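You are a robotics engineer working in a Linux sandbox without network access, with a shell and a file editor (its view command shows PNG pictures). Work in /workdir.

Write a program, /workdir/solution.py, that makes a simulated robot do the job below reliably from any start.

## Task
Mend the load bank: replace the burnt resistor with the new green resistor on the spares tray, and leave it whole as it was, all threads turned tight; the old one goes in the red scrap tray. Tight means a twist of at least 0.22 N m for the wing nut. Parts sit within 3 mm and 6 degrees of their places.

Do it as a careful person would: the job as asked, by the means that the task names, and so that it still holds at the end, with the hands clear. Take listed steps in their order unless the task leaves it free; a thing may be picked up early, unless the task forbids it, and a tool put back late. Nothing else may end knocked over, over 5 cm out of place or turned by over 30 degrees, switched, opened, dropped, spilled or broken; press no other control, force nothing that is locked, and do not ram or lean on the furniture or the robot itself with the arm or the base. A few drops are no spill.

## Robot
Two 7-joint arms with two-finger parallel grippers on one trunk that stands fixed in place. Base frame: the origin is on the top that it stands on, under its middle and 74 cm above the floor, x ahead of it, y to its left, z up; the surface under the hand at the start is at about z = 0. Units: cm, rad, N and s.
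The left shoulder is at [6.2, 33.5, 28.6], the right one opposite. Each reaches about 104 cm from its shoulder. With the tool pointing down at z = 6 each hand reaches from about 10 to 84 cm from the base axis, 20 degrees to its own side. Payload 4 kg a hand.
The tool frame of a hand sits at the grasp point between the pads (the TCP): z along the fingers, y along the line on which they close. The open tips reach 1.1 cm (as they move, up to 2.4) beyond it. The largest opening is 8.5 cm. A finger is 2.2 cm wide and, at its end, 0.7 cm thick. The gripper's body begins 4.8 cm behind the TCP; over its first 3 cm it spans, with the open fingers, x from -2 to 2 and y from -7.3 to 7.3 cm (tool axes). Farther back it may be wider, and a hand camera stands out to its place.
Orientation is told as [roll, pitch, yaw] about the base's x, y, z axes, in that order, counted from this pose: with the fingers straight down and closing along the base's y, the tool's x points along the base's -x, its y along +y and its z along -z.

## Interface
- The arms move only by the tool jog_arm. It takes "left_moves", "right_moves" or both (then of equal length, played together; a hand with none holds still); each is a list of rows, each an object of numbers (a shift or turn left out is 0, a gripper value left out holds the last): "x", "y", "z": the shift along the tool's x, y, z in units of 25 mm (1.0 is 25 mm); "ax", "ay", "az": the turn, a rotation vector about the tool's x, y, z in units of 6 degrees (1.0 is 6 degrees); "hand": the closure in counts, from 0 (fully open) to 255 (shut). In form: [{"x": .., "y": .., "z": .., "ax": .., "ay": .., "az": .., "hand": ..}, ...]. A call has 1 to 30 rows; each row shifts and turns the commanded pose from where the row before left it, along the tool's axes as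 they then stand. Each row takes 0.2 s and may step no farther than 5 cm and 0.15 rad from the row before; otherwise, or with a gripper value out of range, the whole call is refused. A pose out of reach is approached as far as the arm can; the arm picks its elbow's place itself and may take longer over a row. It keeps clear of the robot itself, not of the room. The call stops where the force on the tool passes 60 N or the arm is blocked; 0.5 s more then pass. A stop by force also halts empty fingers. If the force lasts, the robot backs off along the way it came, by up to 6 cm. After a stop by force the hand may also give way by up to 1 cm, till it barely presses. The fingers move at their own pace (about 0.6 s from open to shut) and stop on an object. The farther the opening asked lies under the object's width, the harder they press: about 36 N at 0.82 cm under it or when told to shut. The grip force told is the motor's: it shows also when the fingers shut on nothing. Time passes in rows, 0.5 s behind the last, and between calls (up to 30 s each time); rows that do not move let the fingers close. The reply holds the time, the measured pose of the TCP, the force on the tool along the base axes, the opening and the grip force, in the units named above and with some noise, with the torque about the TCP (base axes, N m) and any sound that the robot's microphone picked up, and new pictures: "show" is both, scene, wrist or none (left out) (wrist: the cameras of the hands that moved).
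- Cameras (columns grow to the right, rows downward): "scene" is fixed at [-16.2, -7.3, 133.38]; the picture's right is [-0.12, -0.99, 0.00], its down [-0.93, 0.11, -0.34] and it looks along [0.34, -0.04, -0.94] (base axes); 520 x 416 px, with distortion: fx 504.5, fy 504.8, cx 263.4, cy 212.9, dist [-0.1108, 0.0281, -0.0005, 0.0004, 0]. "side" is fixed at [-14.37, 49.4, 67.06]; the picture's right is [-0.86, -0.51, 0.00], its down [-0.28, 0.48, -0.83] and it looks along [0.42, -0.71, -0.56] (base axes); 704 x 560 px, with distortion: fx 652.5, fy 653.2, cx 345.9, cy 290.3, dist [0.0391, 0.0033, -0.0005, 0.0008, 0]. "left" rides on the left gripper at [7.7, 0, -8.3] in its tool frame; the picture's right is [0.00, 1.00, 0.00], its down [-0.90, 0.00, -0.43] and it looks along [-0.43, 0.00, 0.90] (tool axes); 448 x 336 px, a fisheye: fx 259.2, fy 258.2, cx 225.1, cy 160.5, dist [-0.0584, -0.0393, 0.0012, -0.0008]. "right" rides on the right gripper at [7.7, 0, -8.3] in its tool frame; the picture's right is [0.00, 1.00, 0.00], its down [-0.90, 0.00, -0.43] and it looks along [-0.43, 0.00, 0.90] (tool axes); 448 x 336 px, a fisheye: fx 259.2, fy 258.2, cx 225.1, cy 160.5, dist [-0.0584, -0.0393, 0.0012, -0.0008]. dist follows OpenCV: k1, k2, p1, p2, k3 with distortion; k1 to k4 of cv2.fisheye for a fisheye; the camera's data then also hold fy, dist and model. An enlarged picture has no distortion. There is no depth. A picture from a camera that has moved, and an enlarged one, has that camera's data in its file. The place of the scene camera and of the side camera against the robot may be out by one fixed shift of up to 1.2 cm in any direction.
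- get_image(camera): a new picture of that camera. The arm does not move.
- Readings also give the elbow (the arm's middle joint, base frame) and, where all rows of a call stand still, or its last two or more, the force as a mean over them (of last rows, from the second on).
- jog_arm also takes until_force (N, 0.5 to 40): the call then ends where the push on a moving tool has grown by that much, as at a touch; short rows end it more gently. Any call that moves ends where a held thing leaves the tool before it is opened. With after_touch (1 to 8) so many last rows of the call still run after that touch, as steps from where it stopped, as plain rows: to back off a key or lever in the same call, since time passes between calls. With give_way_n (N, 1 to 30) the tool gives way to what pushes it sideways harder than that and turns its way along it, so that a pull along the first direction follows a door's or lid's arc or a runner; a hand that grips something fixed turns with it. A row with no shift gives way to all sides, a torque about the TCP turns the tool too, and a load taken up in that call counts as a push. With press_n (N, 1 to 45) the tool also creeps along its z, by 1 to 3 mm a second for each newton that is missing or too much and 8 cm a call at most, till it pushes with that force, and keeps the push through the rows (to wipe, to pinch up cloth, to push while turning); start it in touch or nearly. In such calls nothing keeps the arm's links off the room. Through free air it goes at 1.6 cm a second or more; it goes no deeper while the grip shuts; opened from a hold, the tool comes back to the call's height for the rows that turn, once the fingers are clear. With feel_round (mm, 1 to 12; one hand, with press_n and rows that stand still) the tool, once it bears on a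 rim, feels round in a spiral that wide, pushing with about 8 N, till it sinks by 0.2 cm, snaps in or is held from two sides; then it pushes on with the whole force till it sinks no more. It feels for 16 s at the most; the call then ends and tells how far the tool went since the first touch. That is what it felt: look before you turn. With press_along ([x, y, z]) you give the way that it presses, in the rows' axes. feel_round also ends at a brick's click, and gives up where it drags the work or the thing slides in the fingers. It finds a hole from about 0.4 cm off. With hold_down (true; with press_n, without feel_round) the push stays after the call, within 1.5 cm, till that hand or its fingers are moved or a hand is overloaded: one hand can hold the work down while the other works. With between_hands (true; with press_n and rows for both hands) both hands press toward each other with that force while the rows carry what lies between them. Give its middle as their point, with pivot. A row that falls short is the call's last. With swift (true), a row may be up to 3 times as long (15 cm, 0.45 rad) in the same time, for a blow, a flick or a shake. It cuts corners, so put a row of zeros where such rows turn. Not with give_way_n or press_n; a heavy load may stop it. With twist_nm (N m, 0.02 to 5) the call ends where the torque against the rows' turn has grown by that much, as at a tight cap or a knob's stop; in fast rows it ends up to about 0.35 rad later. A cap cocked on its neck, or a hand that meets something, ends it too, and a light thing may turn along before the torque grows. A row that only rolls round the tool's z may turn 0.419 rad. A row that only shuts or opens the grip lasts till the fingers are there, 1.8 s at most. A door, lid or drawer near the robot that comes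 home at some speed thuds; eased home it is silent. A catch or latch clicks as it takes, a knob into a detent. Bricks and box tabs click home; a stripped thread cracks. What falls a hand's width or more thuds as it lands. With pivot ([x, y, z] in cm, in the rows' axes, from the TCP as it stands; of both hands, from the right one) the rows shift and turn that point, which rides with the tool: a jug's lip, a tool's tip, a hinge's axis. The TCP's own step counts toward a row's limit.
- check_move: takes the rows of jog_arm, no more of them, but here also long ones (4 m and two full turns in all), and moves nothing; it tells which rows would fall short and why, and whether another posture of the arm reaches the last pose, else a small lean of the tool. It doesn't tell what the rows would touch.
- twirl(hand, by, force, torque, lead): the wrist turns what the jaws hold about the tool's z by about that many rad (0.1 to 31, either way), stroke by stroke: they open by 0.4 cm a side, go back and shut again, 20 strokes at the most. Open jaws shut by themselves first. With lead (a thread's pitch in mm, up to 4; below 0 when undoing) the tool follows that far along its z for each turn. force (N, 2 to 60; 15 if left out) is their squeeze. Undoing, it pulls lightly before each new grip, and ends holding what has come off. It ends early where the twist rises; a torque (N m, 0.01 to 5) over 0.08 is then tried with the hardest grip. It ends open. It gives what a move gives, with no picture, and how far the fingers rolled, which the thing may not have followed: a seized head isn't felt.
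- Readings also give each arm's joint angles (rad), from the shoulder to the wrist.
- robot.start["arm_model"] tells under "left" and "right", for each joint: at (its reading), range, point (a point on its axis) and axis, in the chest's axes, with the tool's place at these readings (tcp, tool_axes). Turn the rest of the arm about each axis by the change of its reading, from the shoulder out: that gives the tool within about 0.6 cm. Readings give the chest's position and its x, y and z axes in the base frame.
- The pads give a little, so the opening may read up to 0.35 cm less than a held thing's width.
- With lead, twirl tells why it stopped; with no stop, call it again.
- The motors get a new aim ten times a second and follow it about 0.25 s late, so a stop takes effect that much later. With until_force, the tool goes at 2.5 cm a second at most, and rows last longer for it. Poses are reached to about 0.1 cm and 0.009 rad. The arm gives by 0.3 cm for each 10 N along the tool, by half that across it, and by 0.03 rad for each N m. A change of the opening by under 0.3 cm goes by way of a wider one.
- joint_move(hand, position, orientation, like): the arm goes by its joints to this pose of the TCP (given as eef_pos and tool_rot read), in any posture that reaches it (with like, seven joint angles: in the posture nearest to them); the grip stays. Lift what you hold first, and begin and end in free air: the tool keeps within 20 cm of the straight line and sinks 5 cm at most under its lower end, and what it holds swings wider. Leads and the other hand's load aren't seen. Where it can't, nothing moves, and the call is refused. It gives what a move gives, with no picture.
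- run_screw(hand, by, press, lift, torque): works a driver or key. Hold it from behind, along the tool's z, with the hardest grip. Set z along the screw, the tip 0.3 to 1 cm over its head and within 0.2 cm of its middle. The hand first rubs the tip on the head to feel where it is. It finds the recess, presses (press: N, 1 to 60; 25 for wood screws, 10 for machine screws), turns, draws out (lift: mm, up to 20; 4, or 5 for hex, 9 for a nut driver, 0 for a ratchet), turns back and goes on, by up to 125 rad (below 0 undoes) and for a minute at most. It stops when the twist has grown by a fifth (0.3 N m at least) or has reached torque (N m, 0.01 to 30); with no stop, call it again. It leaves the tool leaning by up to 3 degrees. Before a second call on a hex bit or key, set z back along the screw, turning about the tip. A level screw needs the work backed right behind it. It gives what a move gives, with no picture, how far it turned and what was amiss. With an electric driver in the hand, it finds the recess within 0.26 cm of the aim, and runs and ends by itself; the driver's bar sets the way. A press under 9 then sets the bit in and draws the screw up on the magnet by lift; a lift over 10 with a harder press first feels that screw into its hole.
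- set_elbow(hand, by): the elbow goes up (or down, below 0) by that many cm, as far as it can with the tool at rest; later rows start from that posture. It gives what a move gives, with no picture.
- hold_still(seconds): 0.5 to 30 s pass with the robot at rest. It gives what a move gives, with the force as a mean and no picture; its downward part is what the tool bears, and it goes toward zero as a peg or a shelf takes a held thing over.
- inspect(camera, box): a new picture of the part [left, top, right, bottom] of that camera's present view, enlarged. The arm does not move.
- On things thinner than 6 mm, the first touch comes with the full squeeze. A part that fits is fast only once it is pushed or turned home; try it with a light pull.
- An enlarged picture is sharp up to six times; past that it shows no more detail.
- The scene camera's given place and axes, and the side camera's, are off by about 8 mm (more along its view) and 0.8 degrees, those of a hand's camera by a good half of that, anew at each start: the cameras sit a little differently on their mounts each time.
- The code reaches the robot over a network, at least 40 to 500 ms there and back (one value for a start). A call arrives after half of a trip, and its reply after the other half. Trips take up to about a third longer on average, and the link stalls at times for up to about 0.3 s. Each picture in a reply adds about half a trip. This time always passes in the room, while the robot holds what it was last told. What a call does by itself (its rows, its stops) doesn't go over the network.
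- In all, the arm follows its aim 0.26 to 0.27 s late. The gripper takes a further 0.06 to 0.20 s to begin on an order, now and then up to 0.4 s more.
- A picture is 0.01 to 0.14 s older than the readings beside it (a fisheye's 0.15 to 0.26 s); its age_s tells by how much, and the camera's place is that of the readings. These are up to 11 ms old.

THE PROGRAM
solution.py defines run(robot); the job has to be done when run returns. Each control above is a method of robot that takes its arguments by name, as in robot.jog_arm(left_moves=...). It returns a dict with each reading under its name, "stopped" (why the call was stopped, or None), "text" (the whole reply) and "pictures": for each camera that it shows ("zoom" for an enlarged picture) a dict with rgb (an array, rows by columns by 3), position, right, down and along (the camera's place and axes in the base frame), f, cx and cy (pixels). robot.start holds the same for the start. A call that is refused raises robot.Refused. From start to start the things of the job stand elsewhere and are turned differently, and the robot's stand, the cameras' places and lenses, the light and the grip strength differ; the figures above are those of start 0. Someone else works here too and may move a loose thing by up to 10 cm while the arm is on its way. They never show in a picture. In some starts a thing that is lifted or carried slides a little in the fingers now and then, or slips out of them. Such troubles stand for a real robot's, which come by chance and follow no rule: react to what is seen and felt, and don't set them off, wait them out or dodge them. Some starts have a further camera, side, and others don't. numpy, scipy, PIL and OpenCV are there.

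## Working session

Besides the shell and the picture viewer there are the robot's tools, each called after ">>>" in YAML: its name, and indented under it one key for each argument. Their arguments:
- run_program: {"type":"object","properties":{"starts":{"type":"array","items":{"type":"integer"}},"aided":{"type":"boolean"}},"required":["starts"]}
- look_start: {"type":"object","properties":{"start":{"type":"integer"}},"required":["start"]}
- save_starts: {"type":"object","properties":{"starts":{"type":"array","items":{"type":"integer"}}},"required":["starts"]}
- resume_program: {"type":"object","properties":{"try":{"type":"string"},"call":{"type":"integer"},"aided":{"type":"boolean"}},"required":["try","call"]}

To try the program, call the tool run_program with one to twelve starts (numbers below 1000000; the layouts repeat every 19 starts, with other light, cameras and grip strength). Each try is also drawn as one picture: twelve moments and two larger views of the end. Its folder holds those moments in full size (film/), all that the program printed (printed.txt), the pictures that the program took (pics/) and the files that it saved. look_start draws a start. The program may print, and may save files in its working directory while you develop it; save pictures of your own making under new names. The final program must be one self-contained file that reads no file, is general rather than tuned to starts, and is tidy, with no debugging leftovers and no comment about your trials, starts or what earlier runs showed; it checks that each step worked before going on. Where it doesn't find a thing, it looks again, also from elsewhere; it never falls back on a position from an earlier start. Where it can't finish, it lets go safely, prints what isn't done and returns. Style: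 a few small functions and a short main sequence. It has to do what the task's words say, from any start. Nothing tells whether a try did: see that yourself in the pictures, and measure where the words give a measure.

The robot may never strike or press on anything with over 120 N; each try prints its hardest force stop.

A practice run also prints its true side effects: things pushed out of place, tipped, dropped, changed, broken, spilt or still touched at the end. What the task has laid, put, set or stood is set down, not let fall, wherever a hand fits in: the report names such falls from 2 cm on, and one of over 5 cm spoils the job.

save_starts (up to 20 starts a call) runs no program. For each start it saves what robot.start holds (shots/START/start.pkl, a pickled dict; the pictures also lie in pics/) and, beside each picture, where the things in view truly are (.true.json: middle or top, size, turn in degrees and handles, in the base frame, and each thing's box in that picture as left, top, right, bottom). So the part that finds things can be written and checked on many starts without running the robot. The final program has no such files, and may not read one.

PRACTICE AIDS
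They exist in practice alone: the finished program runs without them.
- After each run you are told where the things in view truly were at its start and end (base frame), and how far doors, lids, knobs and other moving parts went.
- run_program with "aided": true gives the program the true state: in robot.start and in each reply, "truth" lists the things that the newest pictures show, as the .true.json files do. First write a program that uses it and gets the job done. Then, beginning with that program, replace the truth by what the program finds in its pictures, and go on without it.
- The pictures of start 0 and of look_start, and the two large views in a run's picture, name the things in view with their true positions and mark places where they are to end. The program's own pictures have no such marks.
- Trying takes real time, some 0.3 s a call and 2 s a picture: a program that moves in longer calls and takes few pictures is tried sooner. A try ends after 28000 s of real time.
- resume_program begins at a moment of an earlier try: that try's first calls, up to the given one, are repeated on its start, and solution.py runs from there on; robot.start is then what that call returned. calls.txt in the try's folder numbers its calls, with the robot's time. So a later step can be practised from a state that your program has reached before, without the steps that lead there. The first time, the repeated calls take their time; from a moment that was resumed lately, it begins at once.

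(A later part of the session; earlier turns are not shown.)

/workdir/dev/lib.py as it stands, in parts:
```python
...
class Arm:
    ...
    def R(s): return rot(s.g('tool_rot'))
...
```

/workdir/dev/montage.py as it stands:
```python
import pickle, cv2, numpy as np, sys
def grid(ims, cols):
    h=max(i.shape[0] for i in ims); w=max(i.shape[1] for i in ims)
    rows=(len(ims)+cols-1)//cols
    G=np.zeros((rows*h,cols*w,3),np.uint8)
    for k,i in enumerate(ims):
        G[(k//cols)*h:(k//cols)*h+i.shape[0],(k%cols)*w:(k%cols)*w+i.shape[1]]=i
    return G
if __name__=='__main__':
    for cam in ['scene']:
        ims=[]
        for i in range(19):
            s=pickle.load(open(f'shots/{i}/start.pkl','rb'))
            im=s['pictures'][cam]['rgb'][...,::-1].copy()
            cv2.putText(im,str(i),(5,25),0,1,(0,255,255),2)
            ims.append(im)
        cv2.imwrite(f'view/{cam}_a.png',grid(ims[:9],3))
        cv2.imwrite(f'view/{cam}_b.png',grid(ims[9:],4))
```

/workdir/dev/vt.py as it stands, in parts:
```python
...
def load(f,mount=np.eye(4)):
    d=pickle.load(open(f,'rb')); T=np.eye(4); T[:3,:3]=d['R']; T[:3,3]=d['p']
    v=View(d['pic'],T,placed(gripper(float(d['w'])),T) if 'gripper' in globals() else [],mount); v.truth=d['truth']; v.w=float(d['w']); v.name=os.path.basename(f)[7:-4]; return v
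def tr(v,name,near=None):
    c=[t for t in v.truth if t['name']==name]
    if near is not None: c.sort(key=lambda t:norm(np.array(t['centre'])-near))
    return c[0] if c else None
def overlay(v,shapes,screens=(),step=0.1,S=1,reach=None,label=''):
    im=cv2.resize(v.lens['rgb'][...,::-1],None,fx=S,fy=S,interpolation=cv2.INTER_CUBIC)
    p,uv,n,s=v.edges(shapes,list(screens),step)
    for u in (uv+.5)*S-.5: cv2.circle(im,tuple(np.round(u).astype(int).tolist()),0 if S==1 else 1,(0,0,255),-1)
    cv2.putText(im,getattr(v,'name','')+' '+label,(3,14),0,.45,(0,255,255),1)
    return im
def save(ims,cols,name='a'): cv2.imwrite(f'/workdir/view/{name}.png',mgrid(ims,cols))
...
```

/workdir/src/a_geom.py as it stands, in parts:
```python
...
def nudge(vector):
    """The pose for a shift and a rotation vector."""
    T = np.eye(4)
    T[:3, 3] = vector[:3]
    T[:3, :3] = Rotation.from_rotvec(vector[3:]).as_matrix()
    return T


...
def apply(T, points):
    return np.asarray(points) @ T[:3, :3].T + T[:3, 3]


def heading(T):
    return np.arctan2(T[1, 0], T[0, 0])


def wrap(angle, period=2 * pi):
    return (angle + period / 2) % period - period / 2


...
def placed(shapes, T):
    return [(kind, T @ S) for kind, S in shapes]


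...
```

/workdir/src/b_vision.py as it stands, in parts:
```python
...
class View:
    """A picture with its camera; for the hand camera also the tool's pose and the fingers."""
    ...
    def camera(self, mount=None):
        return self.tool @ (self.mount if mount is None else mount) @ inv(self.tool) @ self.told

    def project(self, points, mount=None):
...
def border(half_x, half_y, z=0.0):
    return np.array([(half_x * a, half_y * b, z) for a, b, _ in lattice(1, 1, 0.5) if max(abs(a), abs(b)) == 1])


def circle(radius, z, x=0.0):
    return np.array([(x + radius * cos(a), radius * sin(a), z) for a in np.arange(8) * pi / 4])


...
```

```bash
cd /workdir; python3 - <<'EOF'
import pickle,numpy as np
S=set()
for s in range(39):
    st=pickle.load(open(f'shots/{s}/start.pkl','rb')); m=st['arm_model']['right']
    S.add((tuple(np.round(st['chest position'],1)),tuple(m['point'][0]),m['point'][1][2],round(float(np.linalg.norm(np.array(m['point'][5])-m['tcp'])),1),tuple(np.round(st['pictures']['right'][k],0) for k in ('f','cx','cy')) if s<3 else 0))
print(S); print([k for k in st]); print(sorted({pickle.load(open(f'shots/{s}/start.pkl','rb'))['pictures']['right']['f'] for s in range(39)}))
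EOF
cat > src/c_arm.py <<'EOF'


# ---------------------------------------------------------------- the arm

class Stuck(Exception):
    """A step did not work and cannot be put right."""


class Arm:
    """One arm. Its poses are those of the TCP with z up the hand and x toward the hand camera."""

    def __init__(self, robot, side):
        self.robot, self.side, self.reply = robot, side, robot.start
        self.lens, self.mount, self.load = robot.start["pictures"][side], np.eye(4), []
        joints = robot.start["arm_model"][side]["point"]
        self.shoulder = np.add(robot.start["chest position"], [*joints[0][:2], joints[1][2]])
        self.camera = inv(self.pose) @ View(self.lens).told

    def read(self, name):
        return np.array(self.reply[f"{self.side}_{name}"])

    @property
    def pose(self):
        turn = Rotation.from_euler("xyz", self.read("tool_rot")).as_rotvec()
        return nudge([*self.read("eef_pos"), *turn]) @ pose(yaw=pi)

    def bearing(self, T):
        """The heading at which the wrist is in the middle of its range: camera away from the shoulder."""
        x, y, _ = T[:3, 3] - self.shoulder
        return np.arctan2(y, x)

    def jog(self, rows, **options):
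        """Play rows; returns why they were stopped, if they were."""
        for i in range(0, len(rows), 30):
            self.reply = self.robot.jog_arm(**{f"{self.side}_moves": rows[i:i + 30]}, **options)
            if self.reply["stopped"]:
                break
        return self.reply["stopped"]

    def rows(self, goal, step=4.0, unwind=False):
        """Rows along the straight line to a pose; with unwind the wrist turns the way it has room for."""
        start = self.pose
        turn = wrap(heading(goal) - heading(start))
        if unwind:
            wrist = self.read("joint angles")[6]
            wound = wrist + wrap(heading(start) - self.bearing(start) - wrist)
            turn = wrap(heading(goal) - self.bearing(goal)) - wound + wrap(self.bearing(goal) - self.bearing(start))
        leans = [Rotation.from_matrix((pose(yaw=-heading(T)) @ T)[:3, :3]).as_rotvec() for T in (start, goal)]
        shift, lean = goal[:3, 3] - start[:3, 3], leans[1] - leans[0]
        count = int(max(norm(shift) / step, (abs(turn) + norm(lean)) / 0.14)) + 1
        path = [pose(*start[:3, 3] + s * shift, heading(start) + s * turn) @ nudge([0, 0, 0, *leans[0] + s * lean])
                for s in np.linspace(0, 1, count + 1)]
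        return [row(inv(a) @ b) for a, b in zip(path, path[1:])]

    def go(self, goal, step=4.0, unwind=False):
        stopped = self.jog(self.rows(goal, step, unwind))
        if stopped or norm(self.pose[:3, 3] - goal[:3, 3]) > 1.5:
            raise Stuck(f"the arm did not get to {goal[:3, 3].round()}: {stopped or 'out of reach'}")

    def open(self, width):
        self.jog([closure(width)])

    def view(self, picture):
        hand = placed(gripper(self.read("grip_width")) + self.load, self.pose)
        return View(picture, self.pose, hand, self.mount)

    def glance(self):
        """The hand camera's whole picture."""
        return self.view(self.robot.get_image(camera=self.side)["pictures"][self.side])

    def look(self, points):
        """An enlarged picture of these points."""
        told = self.pose @ self.camera
        lens = dict(self.lens, **dict(zip(("right", "down", "along", "position"), told[:3].T)))
        uv, size = self.view(lens).project(points), np.array(lens["rgb"].shape[1::-1])
        half = np.clip(np.ptp(uv, axis=0).max() / 2 + 8, 38, 150)
        middle = np.clip((uv.min(0) + uv.max(0)) / 2, half, size - half)
        frame = [int(edge) for edge in (*middle - half, *middle + half)]
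        return self.view(self.robot.inspect(camera=self.side, box=frame)["pictures"]["zoom"])


def row(move):
    """A jog row for a move given in the hand's frame."""
    turn = Rotation.from_matrix(move[:3, :3]).as_rotvec(degrees=True)
    values = np.r_[move[:3, 3] / 2.5, turn / 6] * [1, -1, -1, 1, -1, -1]
    return dict(zip(("x", "y", "z", "ax", "ay", "az"), values.tolist()))


def closure(width):
    return {"hand": float(np.clip(255 * (1 - width / 8.5), 0, 255))}


def gripper(width):
    """The shapes of the fingers and the body at this opening, in the hand's frame."""
    tip, half = 2.4 - 1.3 * (width / 8.5) ** 2.5, width / 2
    shapes = [box((7.5, 7.5, 6), z=8.5)]
    for side in (-1, 1):
        shapes += [box((2.2, 0.8, 3.8), 0, side * (half + 0.4), 1.9 - tip),
                   box((3.4, 2.4, 7.0), 0, side * (half + 1.7), 4.5 - tip)]
    return shapes
EOF
cat > dev/hook.py <<'EOF'


# ================= DEV HOOK
import pickle, time
np.set_printoptions(precision=2, suppress=True, linewidth=220)
_L=[None,0,time.time(),None]
def log(*a):
    if _L[0] is None: _L[0]=open('log.txt','a')
    print(*a,file=_L[0],flush=True)
def desc(T): return f"{T[:3,3]} yaw {np.degrees(heading(T)):.1f} tilt {np.degrees(T[:2,2]).round(1)}"
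def show(a,tag=''):
    log(f"t={a.reply['t']} {tag} {desc(a.pose)} F={a.read('force')} Mz={a.read('moment')[2]} w={a.read('grip_width')} j7={a.read('joint angles')[6]:.1f} {(a.reply['stopped'] or '')[:75]}{' OUT' if 'out of reach' in a.reply['text'] else ''}")
def keep(a,v,tag):
    _L[1]+=1
    pickle.dump(dict(pic=v.lens,truth=a.reply.get('truth'),p=v.tool[:3,3],R=v.tool[:3,:3],w=a.read('grip_width'),mount=v.mount),open(f"{a.reply['t']:06.1f}_{_L[1]:03d}_{tag}.pkl",'wb'))
    return v
EOF
cat > dev/exp1.py <<'EOF'
def run(robot):
    a=Arm(robot,'right'); L=Arm(robot,'left')
    T={t['name']:t for t in robot.start['truth'] if not (t['name']=='green resistor' and t['centre'][2]>6)}
    b=T['load bank base']; B=pose(*b['centre'][:2],0,np.radians(b['yaw']))
    if norm(L.pose[:2,3]-B[:2,3])<45: L.go(pose(30,45,35,pi)); show(L,'park')
    N=a.bearing(B); pts=apply(B,np.vstack([border(9,5),border(7,2,17)]))
    for rel,x,y,z in [(0,4,0,36),(-1.6,0,7,27),(-1.6,0,-7,27),(0,-4,0,24),(1.6,0,7,27),(1.6,0,-7,27)]:
        G=pose(*B[:2,3],z,N+rel)@pose(x,y)
        if norm(G[:2,3])<12: log('skip',rel,x,y); continue
        try: a.go(G,unwind=True)
        except Stuck as e: log(e); continue
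        show(a,'cal'); keep(a,a.look(pts),'cal0'); a.jog([{}]*2); keep(a,a.look(pts),'cal'); keep(a,a.glance(),'full')
    for x in RODS:
        P=B@pose(x,0,23); a.go(pose(*P[:3,3],a.bearing(P)+0.7),unwind=True); a.jog([{}]*2); keep(a,a.look(apply(B,circle(2.2,15,x))),'nut'); keep(a,a.look(pts),'cal')
    if b['centre'][0]>27:
        for w in (0.5,2.2,4.4,6.2): a.open(w); keep(a,a.glance(),'hand')
        p0=a.pose[:3,3]; R=inv(a.pose)[:3,:3]
        def rel(d,n=1):
            out=[]
            for i in range(n): a.jog([row(pose(*R@d))]); out.append(a.pose[:3,3]-p0)
            log(d,*out)
        rel([0,0,0],3); rel([.03,0,0],7); rel([-.03,0,0],9); rel([0,.03,0],7); rel([0,-.03,0],9); rel([0,0,-.15],8); rel([0,0,1.2]); rel([0,0,-.15],8); rel([0,0,1.2])
    P=B@pose(4.2,0,13.2)
    for th in (0,6,12):
        G=pose(*P[:3,3],a.bearing(P)+0.6,np.radians(th)); r=robot.check_move(right_moves=a.rows(G,unwind=True)); log(th,norm(apply(G,[0,0,31])-a.shoulder),{k:v for k,v in r.items() if k not in('truth',) and not k.startswith(('left_','right_','chest'))})
    a.open(5.8); a.go(pose(*a.pose[:2,3],26,heading(a.pose)))
    new=[t for t in robot.get_image(camera='scene')['truth']+a.reply['truth']+robot.start['truth'] if t['name']=='green resistor' and t['centre'][2]<6][0]
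    la=np.radians(new['yaw']-90); P=pose(*new['centre'][:2],0,la)@pose(-0.7,0,10.8)
    for th in range(0,40,3):
        G=pose(*P[:3,3],a.bearing(P),np.radians(th))
        if norm(apply(G,[0,0,31])-a.shoulder)>26: break
    log('tilt',th)
    a.go(G@pose(z=16),unwind=True); show(a,'over'); keep(a,a.glance(),'newfull')
    a.go(G@pose(z=8)); a.jog([{}]*2); show(a,'hover'); keep(a,a.look(apply(P,np.vstack([circle(3.6,0),circle(3.6,-10)]))),'new')
    a.jog(a.rows(G,1.0),until_force=4); show(a,'down'); log(a.read('joint angles'),a.reply['text'][-200:] if a.reply['stopped'] else ''); keep(a,a.look(apply(P,np.vstack([circle(3.6,0),circle(3.6,-10)]))),'newlow')
    a.go(G@pose(z=16))
EOF
cat > build.sh <<'EOF'
#!/bin/bash
# build.sh            -> final program;  build.sh dev/x.py -> with the dev hook and that main
cd /workdir
if [ -z "$1" ]; then cat src/*.py > solution.py; else cat src/*.py dev/hook.py "$@" > solution.py; fi
python3 -m py_compile solution.py && wc -l solution.py
EOF
chmod +x build.sh; ./build.sh dev/exp1.py
```

```text
{((np.float64(0.0), np.float64(-0.0), np.float64(28.6)), (6.0, -33.0, -12.83), 0.0, 31.0, 0), ((np.float64(0.0), np.float64(0.0), np.float64(28.6)), (6.0, -33.0, -12.83), 0.0, 30.9, 0), ((np.float64(0.0), np.float64(-0.0), np.float64(28.6)), (6.0, -33.0, -12.83), 0.0, 31.0, (np.float64(259.0), np.float64(225.0), np.float64(160.0)))}
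['stopped', 'text', 't', 'left_eef_pos', 'left_tool_rot', 'left_force', 'left_moment', 'left_grip_width', 'left_grasp_force', 'left_joint angles', 'left_elbow', 'right_eef_pos', 'right_tool_rot', 'right_force', 'right_moment', 'right_grip_width', 'right_grasp_force', 'right_joint angles', 'right_elbow', 'chest position', 'chest axes', 'pictures', 'arm_model']
[259.2]
450 solution.py
```

>>> run_program:
  starts: [19,37,34,31,30,33]
  aided: true

```text
start 19: the program ran to its end; ended at 118 s after 114 calls; force stops 0; side effects: none; picture: runs/013_start19/film.png
truly, at the start (base frame, cm): load bank base middle [27.6, -13.7, 8.4], turned -99.0 degrees; ceramic bush middle [28.3, -9.5, 2.2], turned -99.0 degrees; green resistor middle [27.6, -9.4, 7.9], turned -99.0 degrees; ceramic bush middle [28.3, -9.5, 13.6], turned -99.0 degrees; ceramic bush middle [27.0, -17.8, 2.2], turned -99.0 degrees; green resistor middle [12.4, -42.9, 5.5], turned -81.0 degrees; ceramic bush middle [27.0, -17.8, 13.6], turned -99.0 degrees; clamp bar middle [27.6, -13.7, 15.0], turned -99.0 degrees; wing nut middle [28.3, -9.5, 16.4], turned -99.0 degrees; wing nut middle [27.0, -17.8, 16.4], turned -99.0 degrees; burnt resistor middle [26.3, -17.7, 7.9], turned -99.0 degrees; red scrap tray inside top [21.6, 17.3, 0.5], turned -80.0 degrees; blue patch lead middle [52.7, -46.2, 0.8]; yellow patch lead middle [52.7, -38.6, 0.8]; blue banana plug middle [42.2, -44.2, 1.2], turned -90.0 degrees; yellow banana plug middle [42.2, -40.6, 1.2], turned -90.0 degrees
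truly, at the end (base frame, cm): load bank base middle [27.6, -13.7, 8.4], turned -99.0 degrees; ceramic bush middle [28.3, -9.5, 2.2], turned -99.0 degrees; green resistor middle [27.6, -9.4, 7.9], turned -99.0 degrees; ceramic bush middle [28.3, -9.5, 13.6], turned -99.0 degrees; ceramic bush middle [27.0, -17.8, 2.2], turned -99.0 degrees; green resistor middle [12.3, -42.8, 5.5], turned -85.0 degrees; ceramic bush middle [27.0, -17.8, 13.6], turned -99.0 degrees; clamp bar middle [27.6, -13.7, 15.0], turned -99.0 degrees; wing nut middle [28.3, -9.5, 16.4], turned -99.0 degrees; wing nut middle [27.0, -17.8, 16.4], turned -99.0 degrees; burnt resistor middle [26.3, -17.7, 7.9], turned -99.0 degrees; red scrap tray inside top [21.6, 17.3, 0.5], turned -80.0 degrees; spares tray middle [19.4, -35.4, 1.1], turned -88.0 degrees; grey t-shirt middle [35.9, 51.0, 2.9]; blue banana plug middle [42.2, -48.2, 1.2], turned -90.0 degrees; white banana plug middle [42.2, -51.8, 1.2], turned -90.0 degrees

start 37: the program ran to its end; ended at 50 s after 49 calls; force stops 0; side effects: none; picture: runs/013_start37/film.png
truly, at the start (base frame, cm): load bank base middle [19.4, -16.3, 8.4], turned -114.0 degrees; ceramic bush middle [21.2, -12.5, 2.2], turned -114.0 degrees; green resistor middle [20.5, -12.2, 7.9], turned -114.0 degrees; ceramic bush middle [21.1, -12.5, 13.6], turned -114.0 degrees; ceramic bush middle [17.7, -20.2, 2.2], turned -114.0 degrees; green resistor middle [30.8, -32.1, 5.5], turned 86.0 degrees; ceramic bush middle [17.7, -20.2, 13.6], turned -114.0 degrees; clamp bar middle [19.4, -16.3, 15.0], turned -114.0 degrees; wing nut middle [21.2, -12.5, 16.4], turned -114.0 degrees; wing nut middle [17.7, -20.2, 16.4], turned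 -114.0 degrees; burnt resistor middle [17.1, -19.9, 7.9], turned -114.0 degrees; red scrap tray inside top [18.7, 8.4, 0.5], turned -61.0 degrees; load bank leaflet middle [53.6, -15.8, 13.3], turned -93.0 degrees; yellow banana plug middle [47.2, -45.6, 1.2], turned -90.0 degrees; yellow banana plug middle [47.2, -41.6, 1.2], turned -90.0 degrees; blue banana plug middle [47.2, -49.2, 1.2], turned -90.0 degrees
truly, at the end (base frame, cm): load bank base middle [19.4, -16.3, 8.4], turned -114.0 degrees; ceramic bush middle [21.2, -12.5, 2.2], turned -114.0 degrees; green resistor middle [20.5, -12.2, 7.9], turned -114.0 degrees; ceramic bush middle [21.1, -12.5, 13.6], turned -114.0 degrees; ceramic bush middle [17.7, -20.2, 2.2], turned -114.0 degrees; green resistor middle [30.8, -32.1, 5.5], turned 86.0 degrees; ceramic bush middle [17.7, -20.2, 13.6], turned -114.0 degrees; clamp bar middle [19.4, -16.3, 15.0], turned -114.0 degrees; wing nut middle [21.2, -12.5, 16.4], turned -114.0 degrees; wing nut middle [17.7, -20.2, 16.4], turned -114.0 degrees; burnt resistor middle [17.1, -19.9, 7.9], turned -114.0 degrees; red scrap tray inside top [18.7, 8.4, 0.5], turned -61.0 degrees; spares tray middle [24.9, -40.5, 1.1], turned -94.0 degrees; yellow banana plug middle [47.2, -41.6, 1.2], turned -90.0 degrees; load bank leaflet middle [53.6, -15.8, 13.3], turned -93.0 degrees; yellow banana plug middle [47.2, -45.6, 1.2], turned -90.0 degrees

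start 34: the program ran to its end; ended at 75 s after 54 calls; force stops 0; side effects: none; picture: runs/013_start34/film.png
truly, at the start (base frame, cm): load bank base middle [13.4, -6.8, 8.4], turned -82.0 degrees; ceramic bush middle [12.9, -2.7, 2.2], turned -82.0 degrees; green resistor middle [12.2, -2.8, 7.9], turned -82.0 degrees; ceramic bush middle [12.9, -2.7, 13.6], turned -82.0 degrees; ceramic bush middle [14.0, -11.0, 2.2], turned -82.0 degrees; green resistor middle [31.2, -10.6, 5.5], turned -48.0 degrees; ceramic bush middle [14.0, -11.0, 13.6], turned -82.0 degrees; clamp bar middle [13.4, -6.8, 15.0], turned -82.0 degrees; wing nut middle [12.9, -2.7, 16.4], turned -82.0 degrees; wing nut middle [14.0, -11.0, 16.4], turned -82.0 degrees; burnt resistor middle [13.3, -11.1, 7.9], turned -82.0 degrees; red scrap tray inside top [17.7, 17.4, 0.5], turned -111.0 degrees; load bank leaflet middle [53.6, -11.2, 13.3], turned -91.0 degrees; green banana plug middle [47.2, 14.6, 1.2], turned -90.0 degrees; green patch lead middle [57.7, 16.6, 0.8]; green banana plug middle [47.2, 18.6, 1.2], turned -90.0 degrees
truly, at the end (base frame, cm): load bank base middle [13.4, -6.8, 8.4], turned -82.0 degrees; ceramic bush middle [12.9, -2.7, 2.2], turned -82.0 degrees; green resistor middle [12.2, -2.8, 7.9], turned -82.0 degrees; ceramic bush middle [12.9, -2.7, 13.6], turned -82.0 degrees; ceramic bush middle [14.0, -11.0, 2.2], turned -82.0 degrees; green resistor middle [31.2, -10.6, 5.5], turned -48.0 degrees; ceramic bush middle [14.0, -11.0, 13.6], turned -82.0 degrees; clamp bar middle [13.4, -6.8, 15.0], turned -82.0 degrees; wing nut middle [12.9, -2.7, 16.4], turned -82.0 degrees; wing nut middle [14.0, -11.0, 16.4], turned -82.0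 degrees; burnt resistor middle [13.3, -11.1, 7.9], turned -82.0 degrees; red scrap tray inside top [17.7, 17.4, 0.5], turned -111.0 degrees; load bank leaflet middle [53.6, -11.2, 13.3], turned -91.0 degrees; grey t-shirt middle [40.9, 51.0, 2.9]; spares tray middle [23.6, -34.8, 1.1], turned -74.0 degrees; green banana plug middle [47.2, 14.6, 1.2], turned -90.0 degrees

start 31: the program crashed; ended at 90 s after 106 calls; force stops 0; side effects: none; picture: runs/013_start31/film.png
truly, at the start (base frame, cm): load bank base middle [53.7, -59.7, 8.4], turned 4.0 degrees; ceramic bush middle [49.5, -60.0, 2.2], turned 4.0 degrees; green resistor middle [49.5, -60.7, 7.9], turned 4.0 degrees; ceramic bush middle [49.5, -60.0, 13.6], turned 4.0 degrees; ceramic bush middle [57.9, -59.4, 2.2], turned 4.0 degrees; green resistor middle [64.4, -74.8, 5.5], turned 25.0 degrees; ceramic bush middle [57.9, -59.4, 13.6], turned 4.0 degrees; clamp bar middle [53.7, -59.7, 15.0], turned 4.0 degrees; wing nut middle [49.5, -60.0, 16.4], turned 4.0 degrees; wing nut middle [57.9, -59.4, 16.4], turned 4.0 degrees; burnt resistor middle [57.9, -60.1, 7.9], turned 4.0 degrees; red scrap tray inside top [45.0, -36.7, 0.5], turned -24.0 degrees; red banana plug middle [51.2, -12.7, 1.2], turned -45.0 degrees; red banana plug middle [48.4, -9.9, 1.2], turned -45.0 degrees; black banana plug middle [53.7, -15.3, 1.2], turned -45.0 degrees; red patch lead middle [57.2, -3.9, 0.8]
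truly, at the end (base frame, cm): load bank base middle [53.7, -59.7, 8.4], turned 4.0 degrees; ceramic bush middle [49.5, -60.0, 2.2], turned 4.0 degrees; green resistor middle [49.5, -60.7, 7.9], turned 4.0 degrees; ceramic bush middle [49.5, -60.0, 13.6], turned 4.0 degrees; ceramic bush middle [57.9, -59.4, 2.2], turned 4.0 degrees; green resistor middle [64.4, -74.8, 5.5], turned 25.0 degrees; ceramic bush middle [57.9, -59.4, 13.6], turned 4.0 degrees; clamp bar middle [53.7, -59.7, 15.0], turned 4.0 degrees; wing nut middle [49.5, -60.0, 16.4], turned 4.0 degrees; wing nut middle [57.9, -59.4, 16.4], turned 4.0 degrees; burnt resistor middle [57.9, -60.1, 7.9], turned 4.0 degrees; red scrap tray inside top [45.0, -36.7, 0.5], turned -24.0 degrees; red banana plug middle [51.2, -12.7, 1.2], turned -45.0 degrees; red banana plug middle [48.4, -9.9, 1.2], turned -45.0 degrees; black banana plug middle [53.7, -15.3, 1.2], turned -45.0 degrees; red patch lead middle [57.2, -3.9, 0.8]
Traceback (most recent call last):
  File "solution.py", line 447, in run
    a.go(G@pose(z=16),unwind=True); show(a,'over'); keep(a,a.glance(),'newfull')
    ~~~~^^^^^^^^^^^^^^^^^^^^^^^^^^
  File "solution.py", line 356, in go
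    raise Stuck(f"the arm did not get to {goal[:3, 3].round()}: {stopped or 'out of reach'}")
<run_path>.Stuck: the arm did not get to [ 64. -74.  27.]: out of reach

start 30: the program ran to its end; ended at 74 s after 53 calls; force stops 0; side effects: none; picture: runs/013_start30/film.png
truly, at the start (base frame, cm): load bank base middle [21.2, -14.3, 8.4], turned -57.0 degrees; ceramic bush middle [18.9, -10.8, 2.2], turned -57.0 degrees; green resistor middle [18.3, -11.1, 7.9], turned -57.0 degrees; ceramic bush middle [18.9, -10.8, 13.6], turned -57.0 degrees; ceramic bush middle [23.5, -17.8, 2.2], turned -57.0 degrees; green resistor middle [12.9, -41.7, 5.5], turned -13.0 degrees; ceramic bush middle [23.5, -17.8, 13.6], turned -57.0 degrees; clamp bar middle [21.2, -14.3, 15.0], turned -57.0 degrees; wing nut middle [18.9, -10.8, 16.4], turned -57.0 degrees; wing nut middle [23.5, -17.8, 16.4], turned -57.0 degrees; burnt resistor middle [22.9, -18.2, 7.9], turned -57.0 degrees; red scrap tray inside top [20.8, 9.6, 0.5], turned -122.0 degrees; load bank leaflet middle [53.0, -16.0, 13.3], turned -90.0 degrees; green banana plug middle [47.2, 9.6, 1.2], turned -90.0 degrees; blue banana plug middle [47.2, -53.2, 1.2], turned -90.0 degrees; green patch lead middle [57.7, 11.6, 0.8]
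truly, at the end (base frame, cm): load bank base middle [21.2, -14.3, 8.4], turned -57.0 degrees; ceramic bush middle [18.9, -10.8, 2.2], turned -57.0 degrees; green resistor middle [18.3, -11.1, 7.9], turned -57.0 degrees; ceramic bush middle [18.9, -10.8, 13.6], turned -57.0 degrees; ceramic bush middle [23.5, -17.8, 2.2], turned -57.0 degrees; green resistor middle [12.9, -41.7, 5.5], turned -13.0 degrees; ceramic bush middle [23.5, -17.8, 13.6], turned -57.0 degrees; clamp bar middle [21.2, -14.3, 15.0], turned -57.0 degrees; wing nut middle [18.9, -10.8, 16.4], turned -57.0 degrees; wing nut middle [23.5, -17.8, 16.4], turned -57.0 degrees; burnt resistor middle [22.9, -18.2, 7.9], turned -57.0 degrees; red scrap tray inside top [20.8, 9.6, 0.5], turned -122.0 degrees; spares tray middle [25.1, -38.6, 1.1], turned -73.0 degrees; grey t-shirt middle [40.9, 46.0, 2.9]; yellow banana plug middle [47.2, -45.6, 1.2], turned -90.0 degrees; blue banana plug middle [47.2, -49.2, 1.2], turned -90.0 degrees

start 33: the program ran to its end; ended at 61 s after 54 calls; force stops 0; side effects: none; picture: runs/013_start33/film.png
truly, at the start (base frame, cm): load bank base middle [16.3, -12.8, 8.4], turned -95.0 degrees; ceramic bush middle [16.7, -8.6, 2.2], turned -95.0 degrees; green resistor middle [16.0, -8.6, 7.9], turned -95.0 degrees; ceramic bush middle [16.7, -8.6, 13.6], turned -95.0 degrees; ceramic bush middle [16.0, -17.0, 2.2], turned -95.0 degrees; green resistor middle [26.8, -17.2, 5.5], turned -7.0 degrees; ceramic bush middle [16.0, -17.0, 13.6], turned -95.0 degrees; clamp bar middle [16.3, -12.8, 15.0], turned -95.0 degrees; wing nut middle [16.7, -8.6, 16.4], turned -95.0 degrees; wing nut middle [16.0, -17.0, 16.4], turned -95.0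 degrees; burnt resistor middle [15.3, -16.9, 7.9], turned -95.0 degrees; red scrap tray inside top [19.9, 23.8, 0.5], turned -105.0 degrees; load bank leaflet middle [53.0, -6.0, 13.3], turned -90.0 degrees; blue banana plug middle [47.2, -43.2, 1.2], turned -90.0 degrees; white banana plug middle [47.2, -46.8, 1.2], turned -90.0 degrees; blue banana plug middle [47.2, -39.2, 1.2], turned -90.0 degrees
truly, at the end (base frame, cm): load bank base middle [16.3, -12.8, 8.4], turned -95.0 degrees; ceramic bush middle [16.7, -8.6, 2.2], turned -95.0 degrees; green resistor middle [16.0, -8.6, 7.9], turned -95.0 degrees; ceramic bush middle [16.7, -8.6, 13.6], turned -95.0 degrees; ceramic bush middle [16.0, -17.0, 2.2], turned -95.0 degrees; green resistor middle [26.8, -17.2, 5.5], turned -7.0 degrees; ceramic bush middle [16.0, -17.0, 13.6], turned -95.0 degrees; clamp bar middle [16.3, -12.8, 15.0], turned -95.0 degrees; wing nut middle [16.7, -8.6, 16.4], turned -95.0 degrees; wing nut middle [16.0, -17.0, 16.4], turned -95.0 degrees; burnt resistor middle [15.3, -16.9, 7.9], turned -95.0 degrees; red scrap tray inside top [19.9, 23.8, 0.5], turned -105.0 degrees; spares tray middle [24.7, -29.6, 1.1], turned -90.0 degrees; load bank leaflet middle [53.0, -6.0, 13.3], turned -90.0 degrees; grey t-shirt middle [40.9, 56.0, 2.9]; yellow banana plug middle [47.2, -31.6, 1.2], turned -90.0 degrees
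```

```bash
cd /workdir/runs; cut -c1-420 013_start19/log.txt | tail -19; for s in 37 34 31 30 33; do echo == $s; grep -v ' cal \|^\[' 013_start$s/log.txt | cut -c1-330; done
```

```text
t=31.1 cal [ 22.59 -18.47  26.91] yaw 133.3 tilt [0.  0.2] F=[ 0.4  0.3 -0.5] Mz=0.03 w=8.55 j7=1.3 
t=34.9 cal [32.68 -8.86 26.98] yaw 133.7 tilt [ 0.2 -0. ] F=[ 0.8  0.  -0.9] Mz=-0.04 w=8.55 j7=1.8 
[0, 0, 0] [0. 0. 0.] [0. 0. 0.] [0. 0. 0.]
[0.03, 0, 0] [0. 0. 0.] [0. 0. 0.] [0. 0. 0.] [ 0.08  0.05 -0.01] [ 0.07  0.05 -0.02] [ 0.12 -0.01 -0.02] [ 0.12 -0.01 -0.02]
[-0.03, 0, 0] [ 0.12 -0.01 -0.02] [ 0.08  0.08 -0.02] [ 0.08  0.08 -0.02] [ 0.08  0.08 -0.02] [ 0.08  0.08 -0.02] [-0.04 -0.02 -0.03] [-0.09  0.07 -0.02] [-0.08  0.06 -0.02] [-0.08  0.06 -0.02]
[0, 0.03, 0] [-0.08  0.06 -0.02] [-0.08  0.06 -0.02] [-0.16  0.15 -0.04] [-0.15  0.15 -0.04] [-0.15  0.15 -0.04] [-0.14  0.29 -0.02] [-0.15  0.29 -0.02]
[0, -0.03, 0] [-0.15  0.29 -0.02] [-0.07  0.21 -0.04] [-0.13  0.18  0.02] [-0.13  0.18  0.01] [-0.05  0.09  0.02] [-0.15  0.02  0.  ] [-0.15  0.03  0.  ] [-0.15  0.03  0.  ] [-0.15  0.03  0.  ]
[0, 0, -0.15] [-0.08 -0.05 -0.1 ] [-0.12 -0.07 -0.26] [-0.1  -0.04 -0.42] [-0.17 -0.12 -0.55] [-0.16 -0.08 -0.77] [-0.14 -0.07 -0.89] [-0.12 -0.05 -1.04] [-0.13 -0.07 -1.16]
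[0, 0, 1.2] [-0.16 -0.08 -0.05]
[0, 0, -0.15] [-0.15 -0.06 -0.13] [-0.15 -0.04 -0.28] [-0.14 -0.04 -0.44] [-0.14 -0.05 -0.55] [-0.14 -0.05 -0.76] [-0.12 -0.01 -0.87] [-0.15 -0.03 -1.  ] [-0.09 -0.03 -1.22]
[0, 0, 1.2] [-0.16 -0.03 -0.01]
0 30.231330603780577 {'stopped': None, 'text': 'every row is in reach', 'every row is in reach': '', 'pictures': {}}
6 32.51969832224231 {'stopped': None, 'text': 'every row is in reach', 'every row is in reach': '', 'pictures': {}}
12 34.78489243320049 {'stopped': None, 'text': 'every row is in reach', 'every row is in reach': '', 'pictures': {}}
tilt 24
t=108.6 over [ 16.91 -48.13  25.58] yaw -54.3 tilt [ 13.7 -18.7] F=[ 0.3 -0.4 -0.6] Mz=0.02 w=5.81 j7=-0.5 
t=111.3 hover [ 14.94 -45.32  18.23] yaw -53.9 tilt [ 13.7 -18.7] F=[0.3 0.6 0.3] Mz=0.01 w=5.81 j7=-0.6 
t=115.7 down [ 13.05 -42.85  10.69] yaw -53.9 tilt [ 13.7 -18.8] F=[-0.6 -0.8 -1. ] Mz=0.0 w=5.81 j7=-0.8 
[ 1.28 -0.64  1.94  2.48  0.58  0.95 -0.79] 
== 37
t=4.0 park [29.84 44.95 35.01] yaw 179.9 tilt [0.  0.1] F=[-0.6 -0.7 -0.1] Mz=0.0 w=8.52 j7=3.0 
the arm did not get to [ 15. -22.  27.]: out of reach
0 23.37682815774758 {'stopped': None, 'text': 'right hand would fall short: row 3 (row 3: joint 4 at its end (1 is at the shoulder); short by 2.5 cm and 0.017 rad; another posture of the arm reaches the last pose)', 'right hand would fall short': 'row 3 (row 3: joint 4 at its end (1 is at the shoulder); short by 2.5 cm and 0.017
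6 25.390476751377424 {'stopped': None, 'text': 'every row is in reach', 'every row is in reach': '', 'pictures': {}}
12 27.427016472056756 {'stopped': None, 'text': 'every row is in reach', 'every row is in reach': '', 'pictures': {}}
tilt 0
t=41.4 over [ 30.14 -32.09  26.62] yaw 2.1 tilt [ 0.5 -0.6] F=[0.8 0.1 0.7] Mz=0.0 w=5.79 j7=0.8 
t=43.7 hover [ 30.25 -32.13  18.85] yaw 2.3 tilt [-0.5  0.4] F=[-0.3 -0.5 -0.1] Mz=0.01 w=5.78 j7=0.9 
t=47.7 down [ 29.87 -32.01  10.8 ] yaw 2.3 tilt [0.2 0. ] F=[-0.3  0.8 -0.7] Mz=-0.03 w=5.78 j7=1.1 
== 34
t=5.9 park [30.07 45.12 35.1 ] yaw 180.0 tilt [0. 0.] F=[-0.1 -0.2  0.4] Mz=0.01 w=8.53 j7=2.9 
0 28.161415320373237 {'stopped': None, 'text': 'every row is in reach', 'every row is in reach': '', 'pictures': {}}
6 30.39183794725272 {'stopped': None, 'text': 'every row is in reach', 'every row is in reach': '', 'pictures': {}}
12 32.608061058985385 {'stopped': None, 'text': 'every row is in reach', 'every row is in reach': '', 'pictures': {}}
tilt 0
t=64.3 over [31.67 -9.99 26.59] yaw 41.8 tilt [0.2 0.6] F=[-0.1 -0.4  1.1] Mz=-0.02 w=5.76 j7=0.4 
t=67.5 hover [ 31.66 -10.24  18.62] yaw 41.4 tilt [-0.3 -0.3] F=[ 0.2 -0.1  0.4] Mz=-0.01 w=5.85 j7=0.6 
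t=72.1 down [ 31.7  -10.04  10.94] yaw 41.5 tilt [ 0.2 -0. ] F=[-0.1  0.1 -1.1] Mz=-0.02 w=5.8 j7=0.8 
== 31
0 60.28412628318316 {'stopped': None, 'text': 'every row is in reach', 'every row is in reach': '', 'pictures': {}}
6 62.85553225479894 {'stopped': None, 'text': 'every row is in reach', 'every row is in reach': '', 'pictures': {}}
12 65.37913582940075 {'stopped': None, 'text': 'every row is in reach', 'every row is in reach': '', 'pictures': {}}
tilt 0
== 30
t=6.8 park [30.29 45.   34.91] yaw 179.9 tilt [0. 0.] F=[ 0.2 -0.4  0.1] Mz=-0.01 w=8.52 j7=2.8 
0 27.931426521134917 {'stopped': None, 'text': 'every row is in reach', 'every row is in reach': '', 'pictures': {}}
6 30.153000142785316 {'stopped': None, 'text': 'every row is in reach', 'every row is in reach': '', 'pictures': {}}
12 32.361537067108465 {'stopped': None, 'text': 'every row is in reach', 'every row is in reach': '', 'pictures': {}}
tilt 27
t=63.9 over [ 17.6  -46.56  24.76] yaw -48.8 tilt [ 17.3 -19.6] F=[0.  0.2 0.7] Mz=-0.03 w=5.83 j7=0.4 
t=67.0 hover [ 15.35 -43.97  18.2 ] yaw -48.9 tilt [ 17.2 -19.3] F=[-0.6  0.4  0.8] Mz=0.01 w=5.83 j7=0.5 
t=71.9 down [ 13.21 -40.83  10.84] yaw -48.5 tilt [ 17.3 -19.7] F=[-0.1 -1.2 -0.1] Mz=-0.02 w=5.83 j7=0.7 
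== 33
t=6.3 park [30.15 45.05 35.17] yaw 180.0 tilt [0. 0.] F=[-0.2 -0.7  0.3] Mz=0.02 w=8.55 j7=2.8 
0 24.488581985955708 {'stopped': None, 'text': 'every row is in reach', 'every row is in reach': '', 'pictures': {}}
6 26.565881363375173 {'stopped': None, 'text': 'every row is in reach', 'every row is in reach': '', 'pictures': {}}
12 28.65449532601396 {'stopped': None, 'text': 'every row is in reach', 'every row is in reach': '', 'pictures': {}}
tilt 0
t=52.0 over [ 27.08 -16.41  26.8 ] yaw 37.9 tilt [-0.3  0.1] F=[ 0.   0.3 -0.2] Mz=-0.01 w=5.82 j7=-0.2 
t=54.7 hover [ 26.9  -16.44  18.84] yaw 38.7 tilt [ 0.4 -0.2] F=[-0.9 -0.3 -0.4] Mz=0.01 w=5.82 j7=0.2 
t=59.0 down [ 26.93 -16.63  10.89] yaw 38.2 tilt [-0.1 -0.1] F=[-0.5 -0.1 -0.3] Mz=0.04 w=5.82 j7=0.6 
```

```bash
cd /workdir; python3 - <<'EOF'
s=open('dev/vt.py').read()
s=s.replace("T[:3,3]=d['p']\n","T[:3,3]=d['p']\n    if T[2,2]<0: T=T@np.diag([1,-1,-1,1.])\n")
s+='''
def full_bank():
    M=BASE+placed(BAR,pose(z=14.5))
    for x in RODS: M=M+placed(BUSH,pose(x,0,12.7))+placed(RESISTOR,pose(x,0,2.4,-pi/2))+placed(NUT,pose(x,0,15.5))
    return M
def mdesc(m): return f"{m[:3,3]} {np.degrees(Rotation.from_matrix(m[:3,:3]).as_rotvec())}"
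'''
open('dev/vt.py','w').write(s)
EOF
cat > dev/t6.py <<'EOF'
from vt import *
M=full_bank()
for s in sys.argv[1:]:
    for tag in ('cal0','cal'):
        vs=[load(f) for f in sorted(glob.glob(f'/workdir/runs/013_start{s}/*_{tag}.pkl'))]
        t=tr(vs[0],'load bank base'); T=pose(*t['centre'][:2],0,np.radians(t['yaw'])); t0=time.time()
        P,q=fit(M,T,vs,[1,1,0,0,0,.1],reach=0.6,calibrate=True)
        P,q=fit(M,P,vs,[1,1,0,0,0,.1],reach=0.15,calibrate=True)
        m=vs[0].mount; print(s,tag,len(vs),t['centre'][:2],t['yaw'],P[:2,3],'%.2f'%np.degrees(heading(P)),'%.2f'%q,mdesc(m),'%.0fs'%(time.time()-t0))
    pickle.dump((m,P),open(f'/workdir/dev/mount{s}.pkl','wb'))
    print('   single',[(inv(P)@fit(M,P,[v],[1,1,1,0,0,.1],reach=.1)[0])[:3,3].round(2).tolist() for v in vs])
EOF
cd dev; export OMP_NUM_THREADS=1; (python3 t6.py 19 37 34 > /tmp/o1 & python3 t6.py 31 30 33 > /tmp/o2; wait); cat /tmp/o1 /tmp/o2
```

```text
19 cal0 6 [27.6, -13.7] -99.0 [ 27.702 -13.627] -98.86 0.74 [0.197 0.098 0.047] [ 0.23  -0.233  0.122] 10s
19 cal 8 [27.6, -13.7] -99.0 [ 27.693 -13.626] -98.78 0.74 [0.185 0.118 0.04 ] [ 0.181 -0.233  0.177] 12s
   single [[-0.01, 0.01, 0.07], [0.02, -0.04, -0.07], [-0.03, 0.01, -0.07], [0.02, -0.01, -0.05], [-0.01, -0.0, -0.03], [-0.0, 0.01, 0.01], [0.01, -0.01, 0.0], [-0.01, 0.02, -0.03]]
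37 cal0 5 [19.4, -16.3] -114.0 [ 19.422 -16.379] -114.57 0.69 [ 0.537 -0.143  0.99 ] [-0.052 -0.087  0.118] 14s
37 cal 7 [19.4, -16.3] -114.0 [ 19.448 -16.39 ] -114.31 0.74 [ 0.431 -0.201  0.784] [ 0.035 -0.17   0.318] 18s
   single [[-0.01, 0.0, -0.04], [0.0, -0.02, -0.04], [0.0, -0.0, -0.02], [-0.01, -0.0, -0.02], [0.09, 0.03, -0.12], [0.0, -0.01, 0.06], [-0.01, 0.01, -0.01]]
34 cal0 6 [13.4, -6.8] -82.0 [13.354 -6.797] -82.49 0.70 [0.11  0.097 1.078] [0.132 0.052 0.089] 13s
34 cal 8 [13.4, -6.8] -82.0 [13.351 -6.8  ] -82.44 0.68 [0.12  0.091 1.072] [0.144 0.098 0.112] 14s
   single [[0.02, -0.01, -0.13], [-0.01, -0.02, -0.02], [0.02, 0.01, 0.02], [-0.01, 0.0, -0.01], [-0.02, -0.01, -0.04], [0.05, 0.02, -0.09], [0.01, 0.0, 0.01], [0.01, -0.0, 0.01]]
31 cal0 6 [53.7, -59.7] 4.0 [ 53.627 -59.654] 4.27 0.70 [ 0.393 -0.309  0.995] [-0.118 -0.033  0.22 ] 10s
31 cal 8 [53.7, -59.7] 4.0 [ 53.609 -59.627] 4.18 0.71 [ 0.324 -0.3    0.943] [-0.152 -0.205  0.115] 13s
   single [[-0.0, -0.01, 0.03], [-0.01, 0.03, -0.07], [0.11, 0.02, -0.16], [-0.04, 0.01, -0.01], [0.01, -0.03, -0.08], [0.02, 0.02, 0.03], [0.01, 0.0, -0.01], [-0.03, -0.02, -0.0]]
30 cal0 6 [21.2, -14.3] -57.0 [ 21.246 -14.29 ] -57.02 0.69 [-0.578  0.465 -0.578] [-0.338 -0.226 -0.21 ] 18s
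30 cal 8 [21.2, -14.3] -57.0 [ 21.246 -14.282] -57.13 0.69 [-0.566  0.464 -0.566] [-0.319 -0.207 -0.345] 20s
   single [[0.01, -0.01, -0.07], [-0.0, -0.01, 0.0], [0.04, -0.02, 0.08], [-0.01, -0.02, -0.09], [0.03, 0.04, -0.05], [0.02, -0.05, -0.15], [0.03, 0.0, -0.06], [-0.04, -0.03, -0.06]]
33 cal0 6 [16.3, -12.8] -95.0 [ 16.281 -12.749] -94.69 0.68 [-0.299 -0.085  0.225] [-0.312 -0.068  0.059] 11s
33 cal 8 [16.3, -12.8] -95.0 [ 16.291 -12.764] -94.82 0.69 [-0.341 -0.107  0.166] [-0.255 -0.17  -0.035] 14s
   single [[0.04, -0.03, -0.17], [0.02, -0.04, -0.06], [0.0, 0.01, 0.0], [-0.01, 0.0, -0.02], [-0.03, 0.0, -0.05], [0.07, 0.03, -0.1], [0.04, 0.01, -0.06], [0.0, 0.0, -0.06]]
```

```bash
cd /workdir; python3 - <<'EOF'
s=open('src/c_arm.py').read()
print('box((2.2' in s)
EOF
cat > dev/t7.py <<'EOF'
from vt import *
M=full_bank(); ims=[]
for s,k in (('19',0),('34',1),('31',0)):
    m,P=pickle.load(open(f'/workdir/dev/mount{s}.pkl','rb'))
    v=load(sorted(glob.glob(f'/workdir/runs/013_start{s}/*_nut.pkl'))[k],m); ims.append(overlay(v,placed(M,P),step=0.08,S=1.5))
for s,tag in (('19','new'),('34','new'),('30','newlow')):
    m,P=pickle.load(open(f'/workdir/dev/mount{s}.pkl','rb'))
    v=load(sorted(glob.glob(f'/workdir/runs/013_start{s}/*_{tag}.pkl'))[0],m)
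    t=[t for t in v.truth if t['name']=='green resistor' and t['centre'][2]<6][0]; T=pose(*t['centre'][:2],0,np.radians(t['yaw']-90))@pose(-.7)
    T2,q=fit(RESISTOR,T,[v],[1,1,0,0,0,.2]); print(desc(inv(T)@T2),q)
    ims.append(overlay(v,placed(RESISTOR,T2),step=0.12,S=1.5))
save(ims,3)
EOF
cd dev; python3 t7.py
```

```text
True
[-0.033 -0.043  0.   ] yaw -1.22 tilt [0. 0.] 0.747020488856503
[ 0.012 -0.07   0.   ] yaw 1.01 tilt [0. 0.] 0.7209669049780602
[-0.187 -0.173  0.   ] yaw -2.51 tilt [0. 0.] 0.6578798895884056
```

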